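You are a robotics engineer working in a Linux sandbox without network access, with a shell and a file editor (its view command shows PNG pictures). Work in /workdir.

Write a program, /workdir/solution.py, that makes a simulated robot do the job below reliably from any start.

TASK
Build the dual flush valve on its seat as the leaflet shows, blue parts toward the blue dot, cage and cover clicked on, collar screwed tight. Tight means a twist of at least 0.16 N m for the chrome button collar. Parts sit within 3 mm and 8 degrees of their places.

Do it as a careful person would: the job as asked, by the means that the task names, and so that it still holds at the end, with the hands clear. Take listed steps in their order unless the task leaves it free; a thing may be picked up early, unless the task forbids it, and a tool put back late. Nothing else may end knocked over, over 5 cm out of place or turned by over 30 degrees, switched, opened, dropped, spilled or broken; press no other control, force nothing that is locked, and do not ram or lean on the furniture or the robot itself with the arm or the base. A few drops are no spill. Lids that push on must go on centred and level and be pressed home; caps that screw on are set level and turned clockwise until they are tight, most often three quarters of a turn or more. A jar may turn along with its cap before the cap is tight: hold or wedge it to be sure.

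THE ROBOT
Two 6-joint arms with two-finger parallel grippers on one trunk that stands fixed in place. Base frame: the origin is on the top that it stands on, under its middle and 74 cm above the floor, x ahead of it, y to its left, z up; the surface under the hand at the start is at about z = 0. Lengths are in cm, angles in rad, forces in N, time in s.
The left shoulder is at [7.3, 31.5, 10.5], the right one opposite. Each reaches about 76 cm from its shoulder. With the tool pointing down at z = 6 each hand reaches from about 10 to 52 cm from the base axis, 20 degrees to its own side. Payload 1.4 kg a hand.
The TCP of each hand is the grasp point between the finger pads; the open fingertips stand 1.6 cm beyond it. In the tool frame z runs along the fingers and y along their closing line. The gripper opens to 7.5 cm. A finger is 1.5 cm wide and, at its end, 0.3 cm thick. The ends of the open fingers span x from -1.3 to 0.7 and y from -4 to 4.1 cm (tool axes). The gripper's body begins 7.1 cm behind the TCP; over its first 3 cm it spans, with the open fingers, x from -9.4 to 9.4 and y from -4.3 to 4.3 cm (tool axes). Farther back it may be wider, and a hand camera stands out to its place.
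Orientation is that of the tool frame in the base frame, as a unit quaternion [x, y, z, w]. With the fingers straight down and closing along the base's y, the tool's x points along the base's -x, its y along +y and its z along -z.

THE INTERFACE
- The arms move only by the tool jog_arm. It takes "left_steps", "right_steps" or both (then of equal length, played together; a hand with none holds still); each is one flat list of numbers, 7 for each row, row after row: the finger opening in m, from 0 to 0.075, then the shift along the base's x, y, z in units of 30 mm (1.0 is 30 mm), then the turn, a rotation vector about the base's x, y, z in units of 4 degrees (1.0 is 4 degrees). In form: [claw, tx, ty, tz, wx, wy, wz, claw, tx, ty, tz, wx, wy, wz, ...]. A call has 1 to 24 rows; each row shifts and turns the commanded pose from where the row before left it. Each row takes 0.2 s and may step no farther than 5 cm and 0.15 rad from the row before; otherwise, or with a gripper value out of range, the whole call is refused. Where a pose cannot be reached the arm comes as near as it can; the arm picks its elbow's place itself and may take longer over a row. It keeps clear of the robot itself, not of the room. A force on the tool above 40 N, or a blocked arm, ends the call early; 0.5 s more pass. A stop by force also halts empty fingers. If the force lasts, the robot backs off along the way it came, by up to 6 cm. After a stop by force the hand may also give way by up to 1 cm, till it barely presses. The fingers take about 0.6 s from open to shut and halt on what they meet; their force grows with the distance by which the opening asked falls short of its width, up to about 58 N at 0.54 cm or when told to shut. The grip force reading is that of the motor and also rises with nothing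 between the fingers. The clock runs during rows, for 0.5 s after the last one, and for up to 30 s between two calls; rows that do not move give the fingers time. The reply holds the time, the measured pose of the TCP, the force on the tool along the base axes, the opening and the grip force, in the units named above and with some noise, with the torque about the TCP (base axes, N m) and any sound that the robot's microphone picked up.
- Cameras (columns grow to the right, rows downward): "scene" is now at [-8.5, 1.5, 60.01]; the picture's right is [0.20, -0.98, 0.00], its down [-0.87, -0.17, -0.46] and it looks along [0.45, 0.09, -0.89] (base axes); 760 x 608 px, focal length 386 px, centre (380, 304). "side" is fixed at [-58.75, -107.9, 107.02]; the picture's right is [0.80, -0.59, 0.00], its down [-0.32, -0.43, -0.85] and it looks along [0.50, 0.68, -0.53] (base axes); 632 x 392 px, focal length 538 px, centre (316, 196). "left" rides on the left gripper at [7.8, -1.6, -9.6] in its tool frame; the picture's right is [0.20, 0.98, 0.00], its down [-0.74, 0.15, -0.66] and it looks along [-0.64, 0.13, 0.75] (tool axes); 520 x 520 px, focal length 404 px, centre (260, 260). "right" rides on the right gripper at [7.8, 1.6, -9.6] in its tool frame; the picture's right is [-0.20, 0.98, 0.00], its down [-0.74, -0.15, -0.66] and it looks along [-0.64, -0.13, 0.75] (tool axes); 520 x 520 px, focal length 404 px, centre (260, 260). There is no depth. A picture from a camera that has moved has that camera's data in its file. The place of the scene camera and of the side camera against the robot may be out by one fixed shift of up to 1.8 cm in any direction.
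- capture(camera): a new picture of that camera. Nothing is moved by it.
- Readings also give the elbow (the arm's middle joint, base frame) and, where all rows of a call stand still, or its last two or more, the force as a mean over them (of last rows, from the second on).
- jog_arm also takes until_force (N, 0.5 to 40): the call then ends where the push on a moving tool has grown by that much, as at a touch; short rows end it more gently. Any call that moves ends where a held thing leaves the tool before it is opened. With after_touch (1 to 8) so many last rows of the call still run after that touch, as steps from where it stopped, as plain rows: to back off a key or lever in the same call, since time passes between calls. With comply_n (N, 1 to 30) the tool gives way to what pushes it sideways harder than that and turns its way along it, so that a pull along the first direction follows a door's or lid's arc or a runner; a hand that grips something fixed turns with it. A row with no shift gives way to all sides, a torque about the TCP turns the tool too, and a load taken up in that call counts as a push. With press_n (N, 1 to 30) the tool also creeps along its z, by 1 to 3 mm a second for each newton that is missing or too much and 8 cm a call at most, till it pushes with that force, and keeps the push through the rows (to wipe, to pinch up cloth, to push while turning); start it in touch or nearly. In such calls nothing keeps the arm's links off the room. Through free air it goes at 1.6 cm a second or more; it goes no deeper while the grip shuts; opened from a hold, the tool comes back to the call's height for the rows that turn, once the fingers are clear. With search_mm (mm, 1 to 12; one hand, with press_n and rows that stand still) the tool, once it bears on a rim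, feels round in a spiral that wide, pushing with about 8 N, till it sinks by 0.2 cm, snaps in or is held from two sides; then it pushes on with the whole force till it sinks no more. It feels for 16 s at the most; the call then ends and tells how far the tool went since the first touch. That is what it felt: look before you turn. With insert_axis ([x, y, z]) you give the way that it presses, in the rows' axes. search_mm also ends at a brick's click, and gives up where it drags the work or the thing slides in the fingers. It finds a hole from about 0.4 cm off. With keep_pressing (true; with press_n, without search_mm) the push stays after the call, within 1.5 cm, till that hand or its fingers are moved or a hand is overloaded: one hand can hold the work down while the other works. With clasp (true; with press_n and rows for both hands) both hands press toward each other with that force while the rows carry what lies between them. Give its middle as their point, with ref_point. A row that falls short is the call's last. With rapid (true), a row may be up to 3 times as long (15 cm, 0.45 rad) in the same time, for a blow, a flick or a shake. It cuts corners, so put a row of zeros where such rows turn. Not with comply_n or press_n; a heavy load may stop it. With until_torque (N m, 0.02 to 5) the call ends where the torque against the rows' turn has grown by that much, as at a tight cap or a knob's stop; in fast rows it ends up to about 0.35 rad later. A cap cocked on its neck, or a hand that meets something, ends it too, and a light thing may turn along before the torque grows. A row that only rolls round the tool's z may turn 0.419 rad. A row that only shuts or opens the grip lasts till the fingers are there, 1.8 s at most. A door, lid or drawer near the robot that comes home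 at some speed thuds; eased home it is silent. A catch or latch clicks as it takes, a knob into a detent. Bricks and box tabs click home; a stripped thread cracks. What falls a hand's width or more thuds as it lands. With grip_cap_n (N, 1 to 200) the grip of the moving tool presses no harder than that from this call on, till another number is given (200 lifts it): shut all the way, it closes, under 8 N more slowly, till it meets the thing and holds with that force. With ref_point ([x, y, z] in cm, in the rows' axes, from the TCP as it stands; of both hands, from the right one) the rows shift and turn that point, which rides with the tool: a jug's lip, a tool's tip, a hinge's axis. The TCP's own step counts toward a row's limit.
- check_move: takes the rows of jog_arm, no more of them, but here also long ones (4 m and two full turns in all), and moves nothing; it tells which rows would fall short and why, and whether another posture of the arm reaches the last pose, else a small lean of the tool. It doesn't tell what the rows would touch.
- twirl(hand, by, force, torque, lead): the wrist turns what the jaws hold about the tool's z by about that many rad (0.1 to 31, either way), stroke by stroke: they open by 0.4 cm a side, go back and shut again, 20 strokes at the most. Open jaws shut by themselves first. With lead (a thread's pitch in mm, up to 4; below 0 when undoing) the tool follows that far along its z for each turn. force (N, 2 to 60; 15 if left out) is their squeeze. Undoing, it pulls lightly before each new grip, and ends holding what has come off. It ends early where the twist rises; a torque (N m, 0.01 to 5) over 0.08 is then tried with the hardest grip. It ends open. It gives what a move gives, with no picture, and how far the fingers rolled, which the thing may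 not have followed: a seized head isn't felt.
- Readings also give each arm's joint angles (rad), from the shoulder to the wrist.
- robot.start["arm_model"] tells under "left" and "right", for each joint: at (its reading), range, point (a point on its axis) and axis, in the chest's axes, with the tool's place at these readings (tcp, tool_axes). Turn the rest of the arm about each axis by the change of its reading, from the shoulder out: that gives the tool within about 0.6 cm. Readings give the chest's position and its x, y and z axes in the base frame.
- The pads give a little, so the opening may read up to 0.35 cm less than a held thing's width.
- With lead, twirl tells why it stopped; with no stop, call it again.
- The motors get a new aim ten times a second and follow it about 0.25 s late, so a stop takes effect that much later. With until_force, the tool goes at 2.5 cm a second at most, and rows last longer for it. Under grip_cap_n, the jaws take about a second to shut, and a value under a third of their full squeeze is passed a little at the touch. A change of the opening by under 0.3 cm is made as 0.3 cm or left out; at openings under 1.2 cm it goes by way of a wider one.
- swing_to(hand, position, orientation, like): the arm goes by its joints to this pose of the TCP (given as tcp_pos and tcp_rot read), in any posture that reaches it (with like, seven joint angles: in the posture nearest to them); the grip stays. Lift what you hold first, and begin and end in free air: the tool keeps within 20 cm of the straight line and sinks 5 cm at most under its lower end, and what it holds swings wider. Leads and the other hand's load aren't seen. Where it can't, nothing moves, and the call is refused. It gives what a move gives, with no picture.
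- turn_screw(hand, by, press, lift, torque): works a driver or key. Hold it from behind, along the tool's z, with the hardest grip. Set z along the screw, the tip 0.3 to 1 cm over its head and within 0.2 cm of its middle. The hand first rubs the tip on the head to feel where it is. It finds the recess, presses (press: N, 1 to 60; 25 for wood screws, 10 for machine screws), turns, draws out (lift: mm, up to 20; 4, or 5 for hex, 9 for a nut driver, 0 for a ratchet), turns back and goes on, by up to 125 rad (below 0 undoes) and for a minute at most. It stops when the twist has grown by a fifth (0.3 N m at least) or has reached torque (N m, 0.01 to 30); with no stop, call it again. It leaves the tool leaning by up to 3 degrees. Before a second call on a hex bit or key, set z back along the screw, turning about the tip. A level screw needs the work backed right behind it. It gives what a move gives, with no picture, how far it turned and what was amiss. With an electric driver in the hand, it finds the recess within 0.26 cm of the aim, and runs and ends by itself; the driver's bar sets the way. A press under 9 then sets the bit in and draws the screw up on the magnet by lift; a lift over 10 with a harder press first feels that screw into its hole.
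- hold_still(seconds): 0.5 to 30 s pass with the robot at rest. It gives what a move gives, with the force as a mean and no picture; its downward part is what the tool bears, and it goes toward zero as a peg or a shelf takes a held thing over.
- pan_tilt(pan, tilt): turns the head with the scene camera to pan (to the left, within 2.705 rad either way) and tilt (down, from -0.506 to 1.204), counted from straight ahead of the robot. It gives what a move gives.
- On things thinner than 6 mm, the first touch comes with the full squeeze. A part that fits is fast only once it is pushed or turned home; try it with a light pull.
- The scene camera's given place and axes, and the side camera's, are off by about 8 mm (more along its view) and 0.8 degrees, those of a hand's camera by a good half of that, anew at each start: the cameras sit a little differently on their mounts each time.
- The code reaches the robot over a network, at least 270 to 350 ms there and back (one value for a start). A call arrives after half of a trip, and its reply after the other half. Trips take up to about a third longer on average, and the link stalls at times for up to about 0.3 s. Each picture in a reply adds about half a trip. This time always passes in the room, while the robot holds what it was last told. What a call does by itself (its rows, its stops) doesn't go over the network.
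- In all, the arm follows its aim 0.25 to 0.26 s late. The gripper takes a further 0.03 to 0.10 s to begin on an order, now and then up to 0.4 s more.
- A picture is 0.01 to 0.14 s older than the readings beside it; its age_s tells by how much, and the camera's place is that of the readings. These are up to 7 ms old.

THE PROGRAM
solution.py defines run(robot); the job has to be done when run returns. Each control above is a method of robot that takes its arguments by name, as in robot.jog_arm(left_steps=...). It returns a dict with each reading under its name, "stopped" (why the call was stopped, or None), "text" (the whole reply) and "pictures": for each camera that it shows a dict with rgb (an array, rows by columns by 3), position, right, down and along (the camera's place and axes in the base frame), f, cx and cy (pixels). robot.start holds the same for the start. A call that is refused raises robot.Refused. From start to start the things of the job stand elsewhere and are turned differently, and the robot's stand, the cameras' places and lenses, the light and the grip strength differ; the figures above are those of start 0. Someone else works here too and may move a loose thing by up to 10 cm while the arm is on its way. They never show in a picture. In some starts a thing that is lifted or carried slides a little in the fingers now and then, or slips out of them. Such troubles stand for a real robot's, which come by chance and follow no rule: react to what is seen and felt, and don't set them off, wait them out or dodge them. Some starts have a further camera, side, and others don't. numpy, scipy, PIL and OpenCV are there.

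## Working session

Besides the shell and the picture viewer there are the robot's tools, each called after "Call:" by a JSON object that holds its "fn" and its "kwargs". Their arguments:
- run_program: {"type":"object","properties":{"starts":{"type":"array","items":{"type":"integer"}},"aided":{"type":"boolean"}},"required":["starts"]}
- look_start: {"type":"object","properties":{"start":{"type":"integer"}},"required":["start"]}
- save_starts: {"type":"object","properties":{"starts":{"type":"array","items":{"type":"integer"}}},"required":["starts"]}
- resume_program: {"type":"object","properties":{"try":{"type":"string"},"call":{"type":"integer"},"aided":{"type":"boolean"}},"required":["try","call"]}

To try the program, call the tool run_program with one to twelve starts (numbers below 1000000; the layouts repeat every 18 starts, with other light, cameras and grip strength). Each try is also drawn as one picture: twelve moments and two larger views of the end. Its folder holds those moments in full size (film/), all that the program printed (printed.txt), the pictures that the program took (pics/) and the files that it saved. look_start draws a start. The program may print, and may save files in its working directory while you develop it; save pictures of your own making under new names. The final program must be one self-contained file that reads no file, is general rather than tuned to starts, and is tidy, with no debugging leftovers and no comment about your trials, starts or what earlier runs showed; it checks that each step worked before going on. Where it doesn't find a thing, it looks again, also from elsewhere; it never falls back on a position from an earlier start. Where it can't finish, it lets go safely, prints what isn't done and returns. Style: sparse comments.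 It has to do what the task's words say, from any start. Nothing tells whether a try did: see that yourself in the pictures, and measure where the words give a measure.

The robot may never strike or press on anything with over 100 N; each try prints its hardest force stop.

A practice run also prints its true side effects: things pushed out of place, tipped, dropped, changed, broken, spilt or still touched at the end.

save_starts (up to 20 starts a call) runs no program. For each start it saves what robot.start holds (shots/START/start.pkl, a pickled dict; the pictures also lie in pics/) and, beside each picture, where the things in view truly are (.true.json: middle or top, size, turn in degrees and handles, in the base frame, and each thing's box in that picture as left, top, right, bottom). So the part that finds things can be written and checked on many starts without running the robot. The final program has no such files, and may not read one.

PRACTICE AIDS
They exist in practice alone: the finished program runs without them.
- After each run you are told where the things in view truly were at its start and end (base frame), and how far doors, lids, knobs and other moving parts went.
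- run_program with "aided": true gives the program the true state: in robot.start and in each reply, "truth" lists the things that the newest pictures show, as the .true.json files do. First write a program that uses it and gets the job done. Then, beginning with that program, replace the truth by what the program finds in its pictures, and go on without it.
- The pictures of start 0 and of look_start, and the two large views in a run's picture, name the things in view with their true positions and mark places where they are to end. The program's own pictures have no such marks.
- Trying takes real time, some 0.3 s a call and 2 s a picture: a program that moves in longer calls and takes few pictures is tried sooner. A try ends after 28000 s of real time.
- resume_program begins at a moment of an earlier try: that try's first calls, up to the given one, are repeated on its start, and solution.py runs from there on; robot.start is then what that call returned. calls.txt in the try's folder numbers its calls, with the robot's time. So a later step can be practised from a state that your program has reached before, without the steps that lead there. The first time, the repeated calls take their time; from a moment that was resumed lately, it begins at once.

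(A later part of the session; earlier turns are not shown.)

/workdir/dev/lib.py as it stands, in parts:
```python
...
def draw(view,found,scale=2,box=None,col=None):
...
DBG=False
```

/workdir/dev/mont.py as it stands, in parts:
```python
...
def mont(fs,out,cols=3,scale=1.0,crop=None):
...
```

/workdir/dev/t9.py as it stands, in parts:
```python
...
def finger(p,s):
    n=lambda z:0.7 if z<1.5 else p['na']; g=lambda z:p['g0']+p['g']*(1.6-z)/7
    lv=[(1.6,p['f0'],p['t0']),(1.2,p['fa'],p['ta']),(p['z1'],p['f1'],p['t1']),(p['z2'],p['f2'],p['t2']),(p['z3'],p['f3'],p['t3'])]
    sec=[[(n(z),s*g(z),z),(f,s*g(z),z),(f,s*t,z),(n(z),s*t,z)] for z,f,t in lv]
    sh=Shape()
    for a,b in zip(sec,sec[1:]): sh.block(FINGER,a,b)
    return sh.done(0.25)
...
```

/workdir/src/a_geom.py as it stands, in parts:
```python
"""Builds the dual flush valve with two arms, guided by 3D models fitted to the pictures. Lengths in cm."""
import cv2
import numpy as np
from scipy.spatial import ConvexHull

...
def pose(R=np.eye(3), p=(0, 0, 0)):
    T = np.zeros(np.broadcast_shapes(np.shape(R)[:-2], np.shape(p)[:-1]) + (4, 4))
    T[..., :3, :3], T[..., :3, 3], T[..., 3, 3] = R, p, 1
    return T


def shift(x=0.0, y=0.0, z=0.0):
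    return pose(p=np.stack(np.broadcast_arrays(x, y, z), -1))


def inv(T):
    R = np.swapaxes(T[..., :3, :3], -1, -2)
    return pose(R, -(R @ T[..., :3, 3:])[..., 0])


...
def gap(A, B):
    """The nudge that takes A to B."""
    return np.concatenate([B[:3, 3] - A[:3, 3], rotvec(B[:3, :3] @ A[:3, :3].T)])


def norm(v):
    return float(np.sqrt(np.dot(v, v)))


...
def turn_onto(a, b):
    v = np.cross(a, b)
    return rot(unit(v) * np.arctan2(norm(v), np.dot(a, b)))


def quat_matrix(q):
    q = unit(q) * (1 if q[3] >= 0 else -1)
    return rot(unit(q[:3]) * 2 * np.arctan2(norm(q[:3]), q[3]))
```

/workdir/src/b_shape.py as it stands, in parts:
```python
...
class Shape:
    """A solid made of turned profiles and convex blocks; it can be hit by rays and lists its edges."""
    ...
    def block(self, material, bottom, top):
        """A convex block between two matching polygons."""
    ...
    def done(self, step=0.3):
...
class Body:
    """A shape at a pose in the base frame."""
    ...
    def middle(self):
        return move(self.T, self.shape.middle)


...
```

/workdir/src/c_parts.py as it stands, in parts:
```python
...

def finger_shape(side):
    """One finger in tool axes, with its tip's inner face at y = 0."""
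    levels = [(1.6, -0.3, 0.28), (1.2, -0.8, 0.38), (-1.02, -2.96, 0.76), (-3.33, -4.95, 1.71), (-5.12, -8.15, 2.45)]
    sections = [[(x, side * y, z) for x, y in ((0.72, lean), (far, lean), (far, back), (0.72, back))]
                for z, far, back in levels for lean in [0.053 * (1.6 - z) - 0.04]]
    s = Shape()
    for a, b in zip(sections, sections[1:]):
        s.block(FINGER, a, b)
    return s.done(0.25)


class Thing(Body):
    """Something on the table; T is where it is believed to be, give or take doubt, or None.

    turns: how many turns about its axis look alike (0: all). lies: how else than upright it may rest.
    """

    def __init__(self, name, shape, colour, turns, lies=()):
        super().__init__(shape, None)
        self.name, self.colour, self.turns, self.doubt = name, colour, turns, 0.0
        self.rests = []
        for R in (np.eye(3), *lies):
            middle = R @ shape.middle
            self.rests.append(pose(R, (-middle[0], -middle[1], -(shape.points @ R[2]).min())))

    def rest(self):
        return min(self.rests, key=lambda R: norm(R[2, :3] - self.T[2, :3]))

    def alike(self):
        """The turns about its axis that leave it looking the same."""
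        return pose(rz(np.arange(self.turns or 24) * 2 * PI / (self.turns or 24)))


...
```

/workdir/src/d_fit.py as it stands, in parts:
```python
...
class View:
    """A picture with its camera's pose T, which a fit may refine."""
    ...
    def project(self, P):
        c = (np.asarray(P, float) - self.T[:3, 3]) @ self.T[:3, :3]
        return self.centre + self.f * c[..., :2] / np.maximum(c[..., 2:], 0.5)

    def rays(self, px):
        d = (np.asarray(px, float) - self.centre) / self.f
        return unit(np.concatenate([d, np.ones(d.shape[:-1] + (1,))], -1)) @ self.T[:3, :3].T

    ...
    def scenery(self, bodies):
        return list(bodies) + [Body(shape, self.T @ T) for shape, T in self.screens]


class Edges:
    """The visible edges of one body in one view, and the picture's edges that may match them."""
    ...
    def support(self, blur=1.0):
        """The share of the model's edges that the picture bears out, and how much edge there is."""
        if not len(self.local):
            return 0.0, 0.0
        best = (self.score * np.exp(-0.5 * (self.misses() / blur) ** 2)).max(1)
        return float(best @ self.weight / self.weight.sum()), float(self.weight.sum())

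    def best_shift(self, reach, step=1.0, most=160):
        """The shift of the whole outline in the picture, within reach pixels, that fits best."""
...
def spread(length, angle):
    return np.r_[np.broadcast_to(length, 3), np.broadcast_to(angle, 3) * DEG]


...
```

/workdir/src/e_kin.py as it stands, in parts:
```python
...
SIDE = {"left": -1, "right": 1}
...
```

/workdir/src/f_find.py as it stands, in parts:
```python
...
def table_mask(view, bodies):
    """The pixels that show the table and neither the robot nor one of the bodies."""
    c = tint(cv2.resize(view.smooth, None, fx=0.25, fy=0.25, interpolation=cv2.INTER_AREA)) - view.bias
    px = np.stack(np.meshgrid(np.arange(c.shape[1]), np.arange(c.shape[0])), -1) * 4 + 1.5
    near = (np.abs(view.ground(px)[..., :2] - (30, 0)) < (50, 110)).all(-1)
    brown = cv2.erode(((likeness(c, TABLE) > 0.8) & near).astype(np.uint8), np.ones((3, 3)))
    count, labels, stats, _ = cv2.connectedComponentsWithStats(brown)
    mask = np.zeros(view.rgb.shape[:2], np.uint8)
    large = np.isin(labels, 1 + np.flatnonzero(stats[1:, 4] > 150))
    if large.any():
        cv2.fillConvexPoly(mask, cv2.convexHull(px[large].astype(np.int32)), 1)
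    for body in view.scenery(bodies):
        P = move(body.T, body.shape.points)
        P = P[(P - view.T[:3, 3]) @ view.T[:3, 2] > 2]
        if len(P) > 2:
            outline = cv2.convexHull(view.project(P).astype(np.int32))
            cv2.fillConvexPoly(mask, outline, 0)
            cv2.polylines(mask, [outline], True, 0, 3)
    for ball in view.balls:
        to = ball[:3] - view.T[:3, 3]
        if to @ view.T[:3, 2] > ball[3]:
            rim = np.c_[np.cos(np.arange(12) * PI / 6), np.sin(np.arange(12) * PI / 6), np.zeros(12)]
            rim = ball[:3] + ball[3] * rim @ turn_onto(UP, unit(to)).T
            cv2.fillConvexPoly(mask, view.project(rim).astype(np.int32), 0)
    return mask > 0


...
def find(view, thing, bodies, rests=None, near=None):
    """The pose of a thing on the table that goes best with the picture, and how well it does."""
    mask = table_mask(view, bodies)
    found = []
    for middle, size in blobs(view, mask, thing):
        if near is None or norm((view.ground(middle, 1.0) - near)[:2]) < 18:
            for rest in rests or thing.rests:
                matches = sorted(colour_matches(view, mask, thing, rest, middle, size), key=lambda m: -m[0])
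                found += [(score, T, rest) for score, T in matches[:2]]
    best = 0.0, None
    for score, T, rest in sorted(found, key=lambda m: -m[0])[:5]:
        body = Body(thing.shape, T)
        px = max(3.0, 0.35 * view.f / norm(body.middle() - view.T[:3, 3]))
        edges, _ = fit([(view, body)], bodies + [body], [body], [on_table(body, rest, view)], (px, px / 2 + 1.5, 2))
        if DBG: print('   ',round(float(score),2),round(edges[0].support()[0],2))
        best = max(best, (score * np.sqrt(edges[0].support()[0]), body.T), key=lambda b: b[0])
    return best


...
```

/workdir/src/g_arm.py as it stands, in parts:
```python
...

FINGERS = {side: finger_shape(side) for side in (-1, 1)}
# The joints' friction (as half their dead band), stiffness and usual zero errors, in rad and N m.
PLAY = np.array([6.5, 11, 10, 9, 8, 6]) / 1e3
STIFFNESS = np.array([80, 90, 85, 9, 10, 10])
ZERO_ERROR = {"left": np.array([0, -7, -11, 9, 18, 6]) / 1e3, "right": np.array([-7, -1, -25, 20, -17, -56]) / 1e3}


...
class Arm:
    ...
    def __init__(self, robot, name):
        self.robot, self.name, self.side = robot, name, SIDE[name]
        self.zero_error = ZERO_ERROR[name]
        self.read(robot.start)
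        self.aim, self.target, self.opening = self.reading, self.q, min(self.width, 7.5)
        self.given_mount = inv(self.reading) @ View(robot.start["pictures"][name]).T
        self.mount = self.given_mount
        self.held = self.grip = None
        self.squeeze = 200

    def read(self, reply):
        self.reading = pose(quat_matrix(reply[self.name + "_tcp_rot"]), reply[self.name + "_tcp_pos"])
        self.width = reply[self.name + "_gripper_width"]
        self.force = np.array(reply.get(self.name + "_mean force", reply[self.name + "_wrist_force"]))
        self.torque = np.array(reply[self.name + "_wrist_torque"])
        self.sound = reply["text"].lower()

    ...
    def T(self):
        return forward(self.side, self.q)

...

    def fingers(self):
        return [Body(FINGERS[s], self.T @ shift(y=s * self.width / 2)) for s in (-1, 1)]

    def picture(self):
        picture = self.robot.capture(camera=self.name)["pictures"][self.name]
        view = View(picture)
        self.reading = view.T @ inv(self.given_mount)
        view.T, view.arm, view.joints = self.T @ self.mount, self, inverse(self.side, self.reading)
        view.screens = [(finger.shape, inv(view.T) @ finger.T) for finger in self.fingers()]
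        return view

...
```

View /workdir/v/a.png

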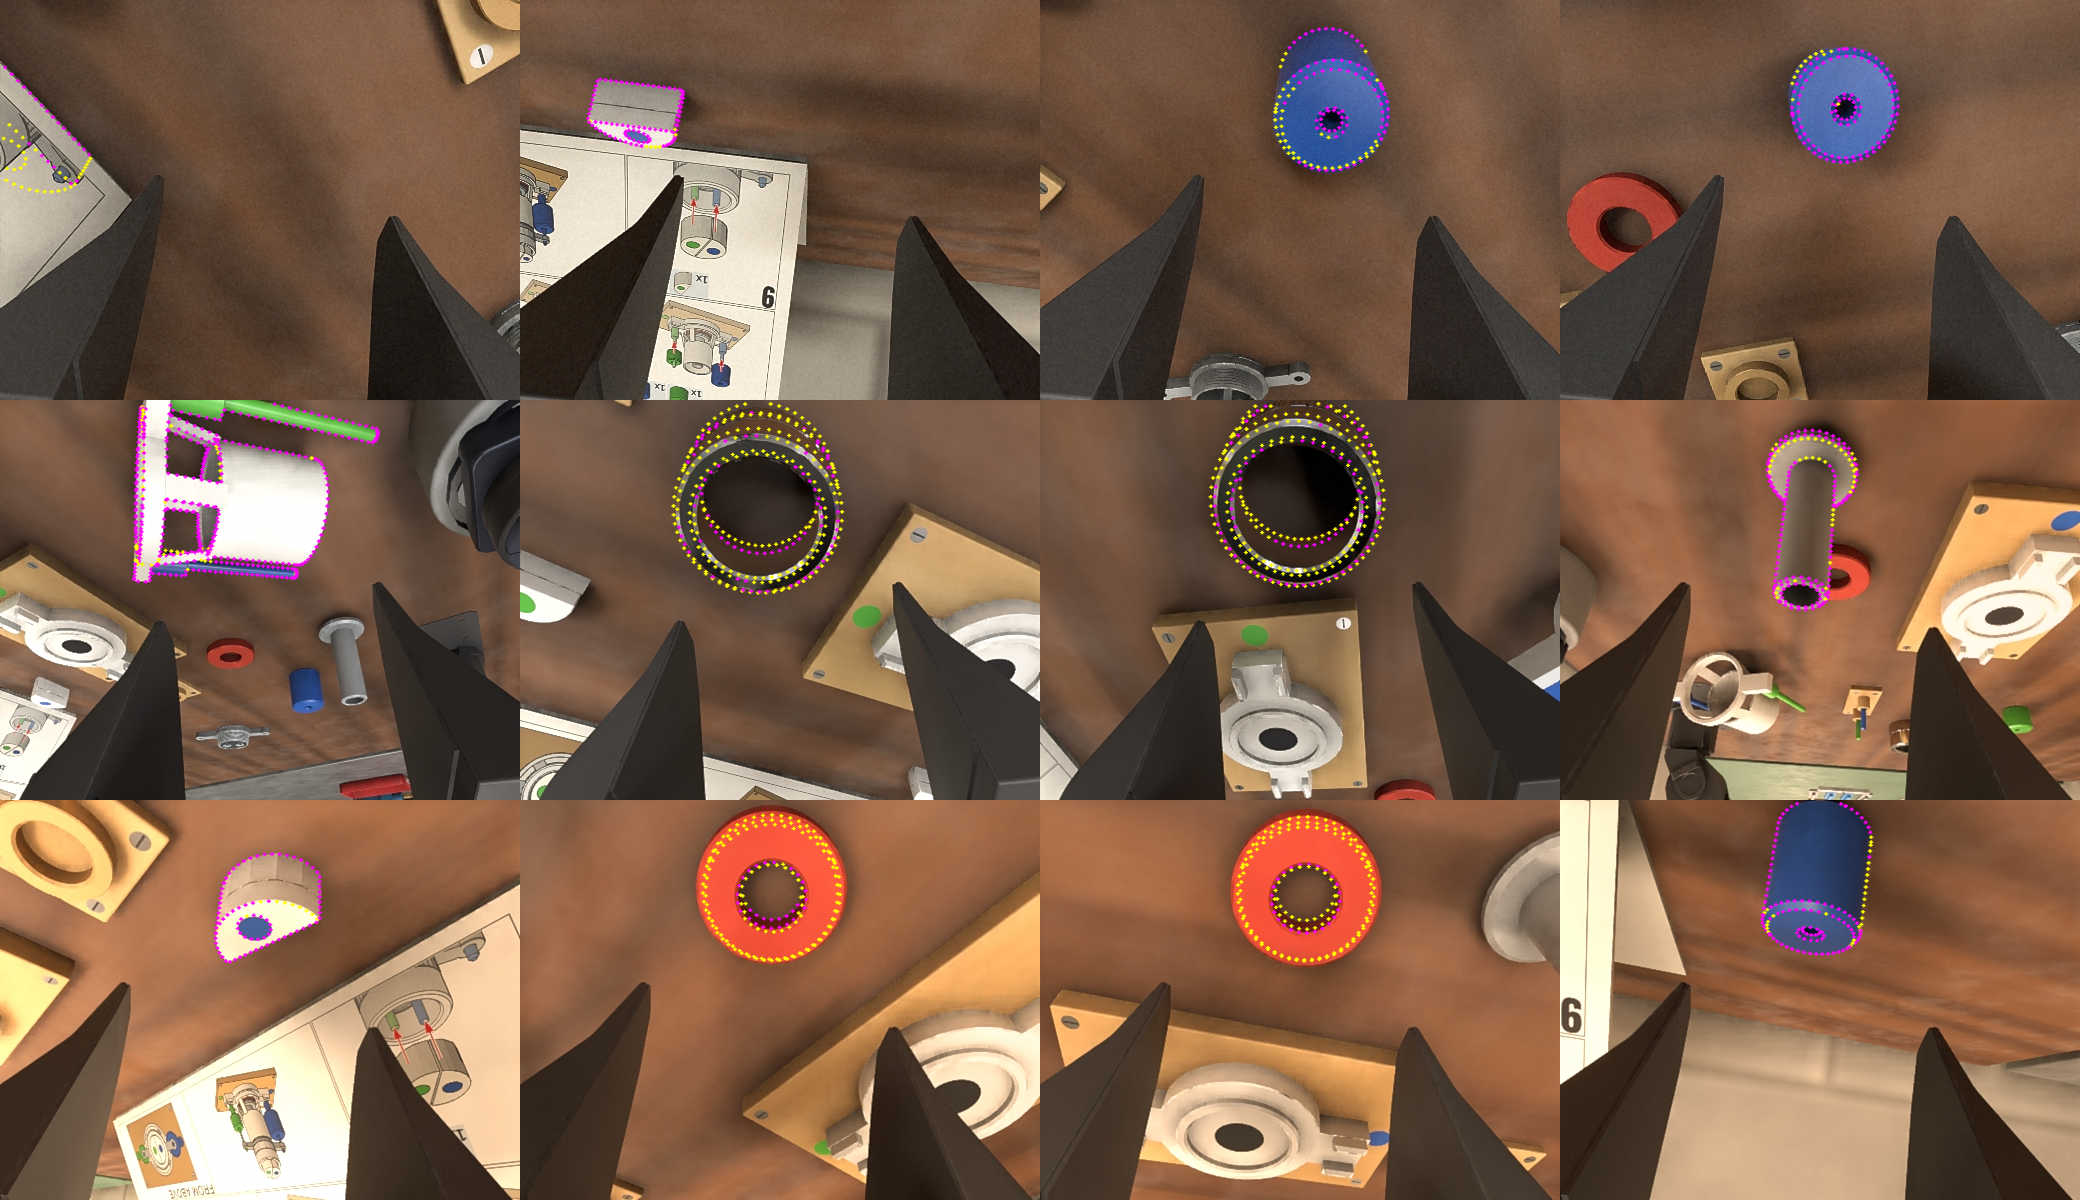

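```bash
cd /workdir && python3 - <<'EOF'
p='src/g_arm.py'; s=open(p).read()
s=s.replace('''# The joints' friction (as half their dead band), stiffness and usual zero errors, in rad and N m.
''','''# The joints' friction, as half their dead band in rad, and their stiffness in N m / rad.
''')
s=s.replace('''ZERO_ERROR = {"left": np.array([0, -7, -11, 9, 18, 6]) / 1e3, "right": np.array([-7, -1, -25, 20, -17, -56]) / 1e3}
''','')
s=s.replace("self.zero_error = ZERO_ERROR[name]","self.zero_error = np.zeros(6)")
s=s.replace('''FINGERS = {side: finger_shape(side) for side in (-1, 1)}
''','')
s=s.replace('''    def fingers(self):
        return [Body(FINGERS[s], self.T @ shift(y=s * self.width / 2)) for s in (-1, 1)]
''','''    def fingers(self):
        return Body(jaws_shape(round(self.width, 1)), self.T)
''')
s=s.replace('''        view.screens = [(finger.shape, inv(view.T) @ finger.T) for finger in self.fingers()]
''','''        view.screens = [(self.fingers().shape, inv(self.mount))]
''')
open(p,'w').write(s)
p='src/c_parts.py'; s=open(p).read()
i=s.index("def finger_shape(side):"); j=s.index("class Thing(Body):")
s=s[:i]+'''@lru_cache(maxsize=None)
def jaws_shape(width):
    """Both fingers, in tool axes."""
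    levels = [(1.6, -0.3, 0.28), (1.2, -0.8, 0.38), (-1.02, -2.96, 0.76), (-3.33, -4.95, 1.71), (-5.12, -8.15, 2.45)]
    s = Shape()
    for side in (-1, 1):
        sections = [[(x, side * (y + width / 2), z) for x, y in ((0.72, lean), (far, lean), (far, back), (0.72, back))]
                    for z, far, back in levels for lean in [0.053 * (1.6 - z) - 0.04]]
        for a, b in zip(sections, sections[1:]):
            s.block(FINGER, a, b)
    return s.done(0.25)


'''+s[j:]
open(p,'w').write(s)
p='src/a_geom.py'; s=open(p).read()
s=s.replace('import cv2\nimport numpy as np\nfrom scipy.spatial','from functools import lru_cache\n\nimport cv2\nimport numpy as np\nfrom scipy.optimize import least_squares\nfrom scipy.spatial')
open(p,'w').write(s)
p='src/f_find.py'; s=open(p).read()
s=s.replace("        if DBG: print('   ',round(float(score),2),round(edges[0].support()[0],2))\n","")
s=s.replace('''        for body in view.scenery(bodies):''','''XX''')
s+='''

def outline_shift(view, body, bodies, reach):
    """The ray to the body's middle, and the ray to where the picture shows it, within reach pixels."""
    edges, px = Edges(view, body, bodies), view.project(body.middle())
    return view.rays(px), view.rays(px + (edges.best_shift(reach, 1.5)[0] if len(edges.local) > 8 else 0))


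def turn_view(view, body, bodies, reach):
    believed, seen = outline_shift(view, body, bodies, reach)
    view.T = pose(turn_onto(seen, believed) @ view.T[:3, :3], view.T[:3, 3])


def shift_body(view, body, bodies, reach):
    believed, seen = outline_shift(view, body, bodies, reach)
    body.T = pose(p=(seen - believed) * norm(body.middle() - view.T[:3, 3])) @ body.T


def mount_from_fingers(view, jaws, mount):
    """Where a hand's camera sits in its tool frame, from its picture of the fingers, and how well that fits."""
    kept = view.T, view.screens
    view.T, view.screens = mount, []
    tie, fingers = Tie(view, spread(0.7, 0.6)), Body(jaws, np.eye(4))
    believed, seen = outline_shift(view, fingers, [fingers], 45)
    view.T = pose(p=(believed - seen) * norm(mount[:3, 3])) @ mount
    edges, _ = fit([(view, fingers)], [fingers], [view], [tie], (20, 14, 9, 6, 4, 2.5), noise=2.0)
    mount, (view.T, view.screens) = view.T, kept
    return mount, edges
'''
open(p,'w').write(s)
EOF
sed -n '/^def table_mask/,/^def blobs/p' src/f_find.py | head -30
cd dev && cat > t18.py <<'EOF'
from lib import *
ims=[]
for k in range(18):
    st=pickle.load(open(f'../shots/{k}/start.pkl','rb'))
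    for h in SIDE:
        v=View(st['pictures'][h]); C=inv(pose(quat_matrix(st[h+'_tcp_rot']),st[h+'_tcp_pos']))@v.T
        t0=time.time(); M,E=mount_from_fingers(v,jaws_shape(7.5),C); v.T=M
        print(k,h,gap(C,M)*[1,1,1,57,57,57],'%.2f %.0f'%E[0].support(),'%.1fs'%(time.time()-t0))
        ims.append((E[0].support()[0],draw(v,E,1,(0,140,520,520))))
ims.sort(key=lambda a:a[0]); mont([i[1] for i in ims[:6]+ims[-2:]],'../v/a.png',4)
EOF
python3 t18.py
```

```text
def table_mask(view, bodies):
    """The pixels that show the table and neither the robot nor one of the bodies."""
    c = tint(cv2.resize(view.smooth, None, fx=0.25, fy=0.25, interpolation=cv2.INTER_AREA)) - view.bias
    px = np.stack(np.meshgrid(np.arange(c.shape[1]), np.arange(c.shape[0])), -1) * 4 + 1.5
    near = (np.abs(view.ground(px)[..., :2] - (30, 0)) < (50, 110)).all(-1)
    brown = cv2.erode(((likeness(c, TABLE) > 0.8) & near).astype(np.uint8), np.ones((3, 3)))
    count, labels, stats, _ = cv2.connectedComponentsWithStats(brown)
    mask = np.zeros(view.rgb.shape[:2], np.uint8)
    large = np.isin(labels, 1 + np.flatnonzero(stats[1:, 4] > 150))
    if large.any():
        cv2.fillConvexPoly(mask, cv2.convexHull(px[large].astype(np.int32)), 1)
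    for body in view.scenery(bodies):
        P = move(body.T, body.shape.points)
        P = P[(P - view.T[:3, 3]) @ view.T[:3, 2] > 2]
        if len(P) > 2:
            outline = cv2.convexHull(view.project(P).astype(np.int32))
            cv2.fillConvexPoly(mask, outline, 0)
            cv2.polylines(mask, [outline], True, 0, 3)
    for ball in view.balls:
        to = ball[:3] - view.T[:3, 3]
        if to @ view.T[:3, 2] > ball[3]:
            rim = np.c_[np.cos(np.arange(12) * PI / 6), np.sin(np.arange(12) * PI / 6), np.zeros(12)]
            rim = ball[:3] + ball[3] * rim @ turn_onto(UP, unit(to)).T
            cv2.fillConvexPoly(mask, view.project(rim).astype(np.int32), 0)
    return mask > 0


def blobs(view, mask, thing):
0 left [ 0.08 -0.36  0.35  0.5   0.71 -0.14] 0.51 273 0.1s
0 right [ 0.11  0.4  -0.03  0.24  0.28 -0.07] 0.41 312 0.2s
1 left [-0.07 -0.19 -0.22 -0.14  0.39 -0.17] 0.44 325 0.1s
1 right [ 0.26  0.02 -0.25  0.26  0.04  0.43] 0.44 332 0.1s
2 left [ 0.23  0.14 -0.27  0.39  0.29 -0.12] 0.40 328 0.1s
2 right [-0.34  0.04  0.51  0.08  0.31  0.25] 0.44 265 0.1s
3 left [ 0.42  0.03 -0.56  0.1   0.24 -0.2 ] 0.40 337 0.2s
3 right [-0.65 -0.15  0.6  -0.41  0.38 -0.37] 0.52 261 0.2s
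4 left [-0.03  0.12  0.18  0.15  0.34  0.14] 0.45 290 0.1s
4 right [-0.17 -0.1   0.64  0.23  0.12 -0.25] 0.44 261 0.1s
5 left [ 0.    0.25 -0.05 -0.45  0.66 -0.15] 0.47 295 0.1s
5 right [-0.03  0.11  1.36 -0.48  0.94  0.24] 0.62 210 0.1s
6 left [-0.44 -0.03  0.99  0.06  0.45 -0.04] 0.55 238 0.1s
6 right [ 0.39  0.01 -0.67 -0.14  0.49 -0.11] 0.38 344 0.2s
7 left [ 0.15  0.01  0.3  -0.2   0.19 -0.37] 0.50 280 0.2s
7 right [-0.36  0.18 -0.22 -0.02  0.09  0.05] 0.41 332 0.2s
8 left [ 0.5   0.47  0.51  0.14  0.65 -0.14] 0.53 263 0.2s
8 right [ 0.41  0.27 -0.35  0.17 -0.02  0.54] 0.46 344 0.2s
9 left [ 0.21 -0.08 -0.23 -0.12  0.24 -0.41] 0.35 326 0.2s
9 right [ 0.13  0.12 -0.28  0.71  0.44 -0.15] 0.43 331 0.1s
10 left [-0.62 -0.55  0.06 -0.21  0.84  0.18] 0.47 299 0.1s
10 right [ 0.46  0.08 -0.67  0.75  0.8   0.36] 0.43 338 0.1s
11 left [ 0.3   0.09  0.14 -0.25  0.09 -0.32] 0.40 297 0.1s
11 right [-0.03 -0.18 -0.25 -0.33  0.52 -0.3 ] 0.41 322 0.1s
12 left [-0.65  0.29  0.64 -0.22  0.85 -0.04] 0.49 253 0.1s
12 right [ 0.2  -0.17  0.35  0.16  0.68 -0.49] 0.46 270 0.1s
13 left [-0.44  0.47  0.86  0.08  0.28 -0.23] 0.40 251 0.1s
13 right [-0.11  0.01  0.29  0.25  0.72 -0.4 ] 0.43 279 0.2s
14 left [ 0.21  0.64  0.22 -0.44  0.52 -0.3 ] 0.49 284 0.1s
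14 right [-0.55 -0.59  0.93  0.15 -0.2  -0.17] 0.54 257 0.1s
15 left [ 0.24 -0.64  0.25 -0.09  0.6  -0.47] 0.50 294 0.1s
15 right [ 0.95  0.04 -0.3  -0.24  0.85 -0.09] 0.32 305 0.1s
16 left [ 0.38  0.43 -0.07 -0.03  0.49 -0.23] 0.42 296 0.1s
16 right [ 0.15  0.7   0.36 -0.44  0.64  0.26] 0.52 287 0.2s
17 left [ 0.34 -0.34 -0.41  0.05  0.45 -0.03] 0.46 337 0.2s
17 right [ 0.05 -0.34  0.2   0.43  0.41 -0.06] 0.38 285 0.1s
```

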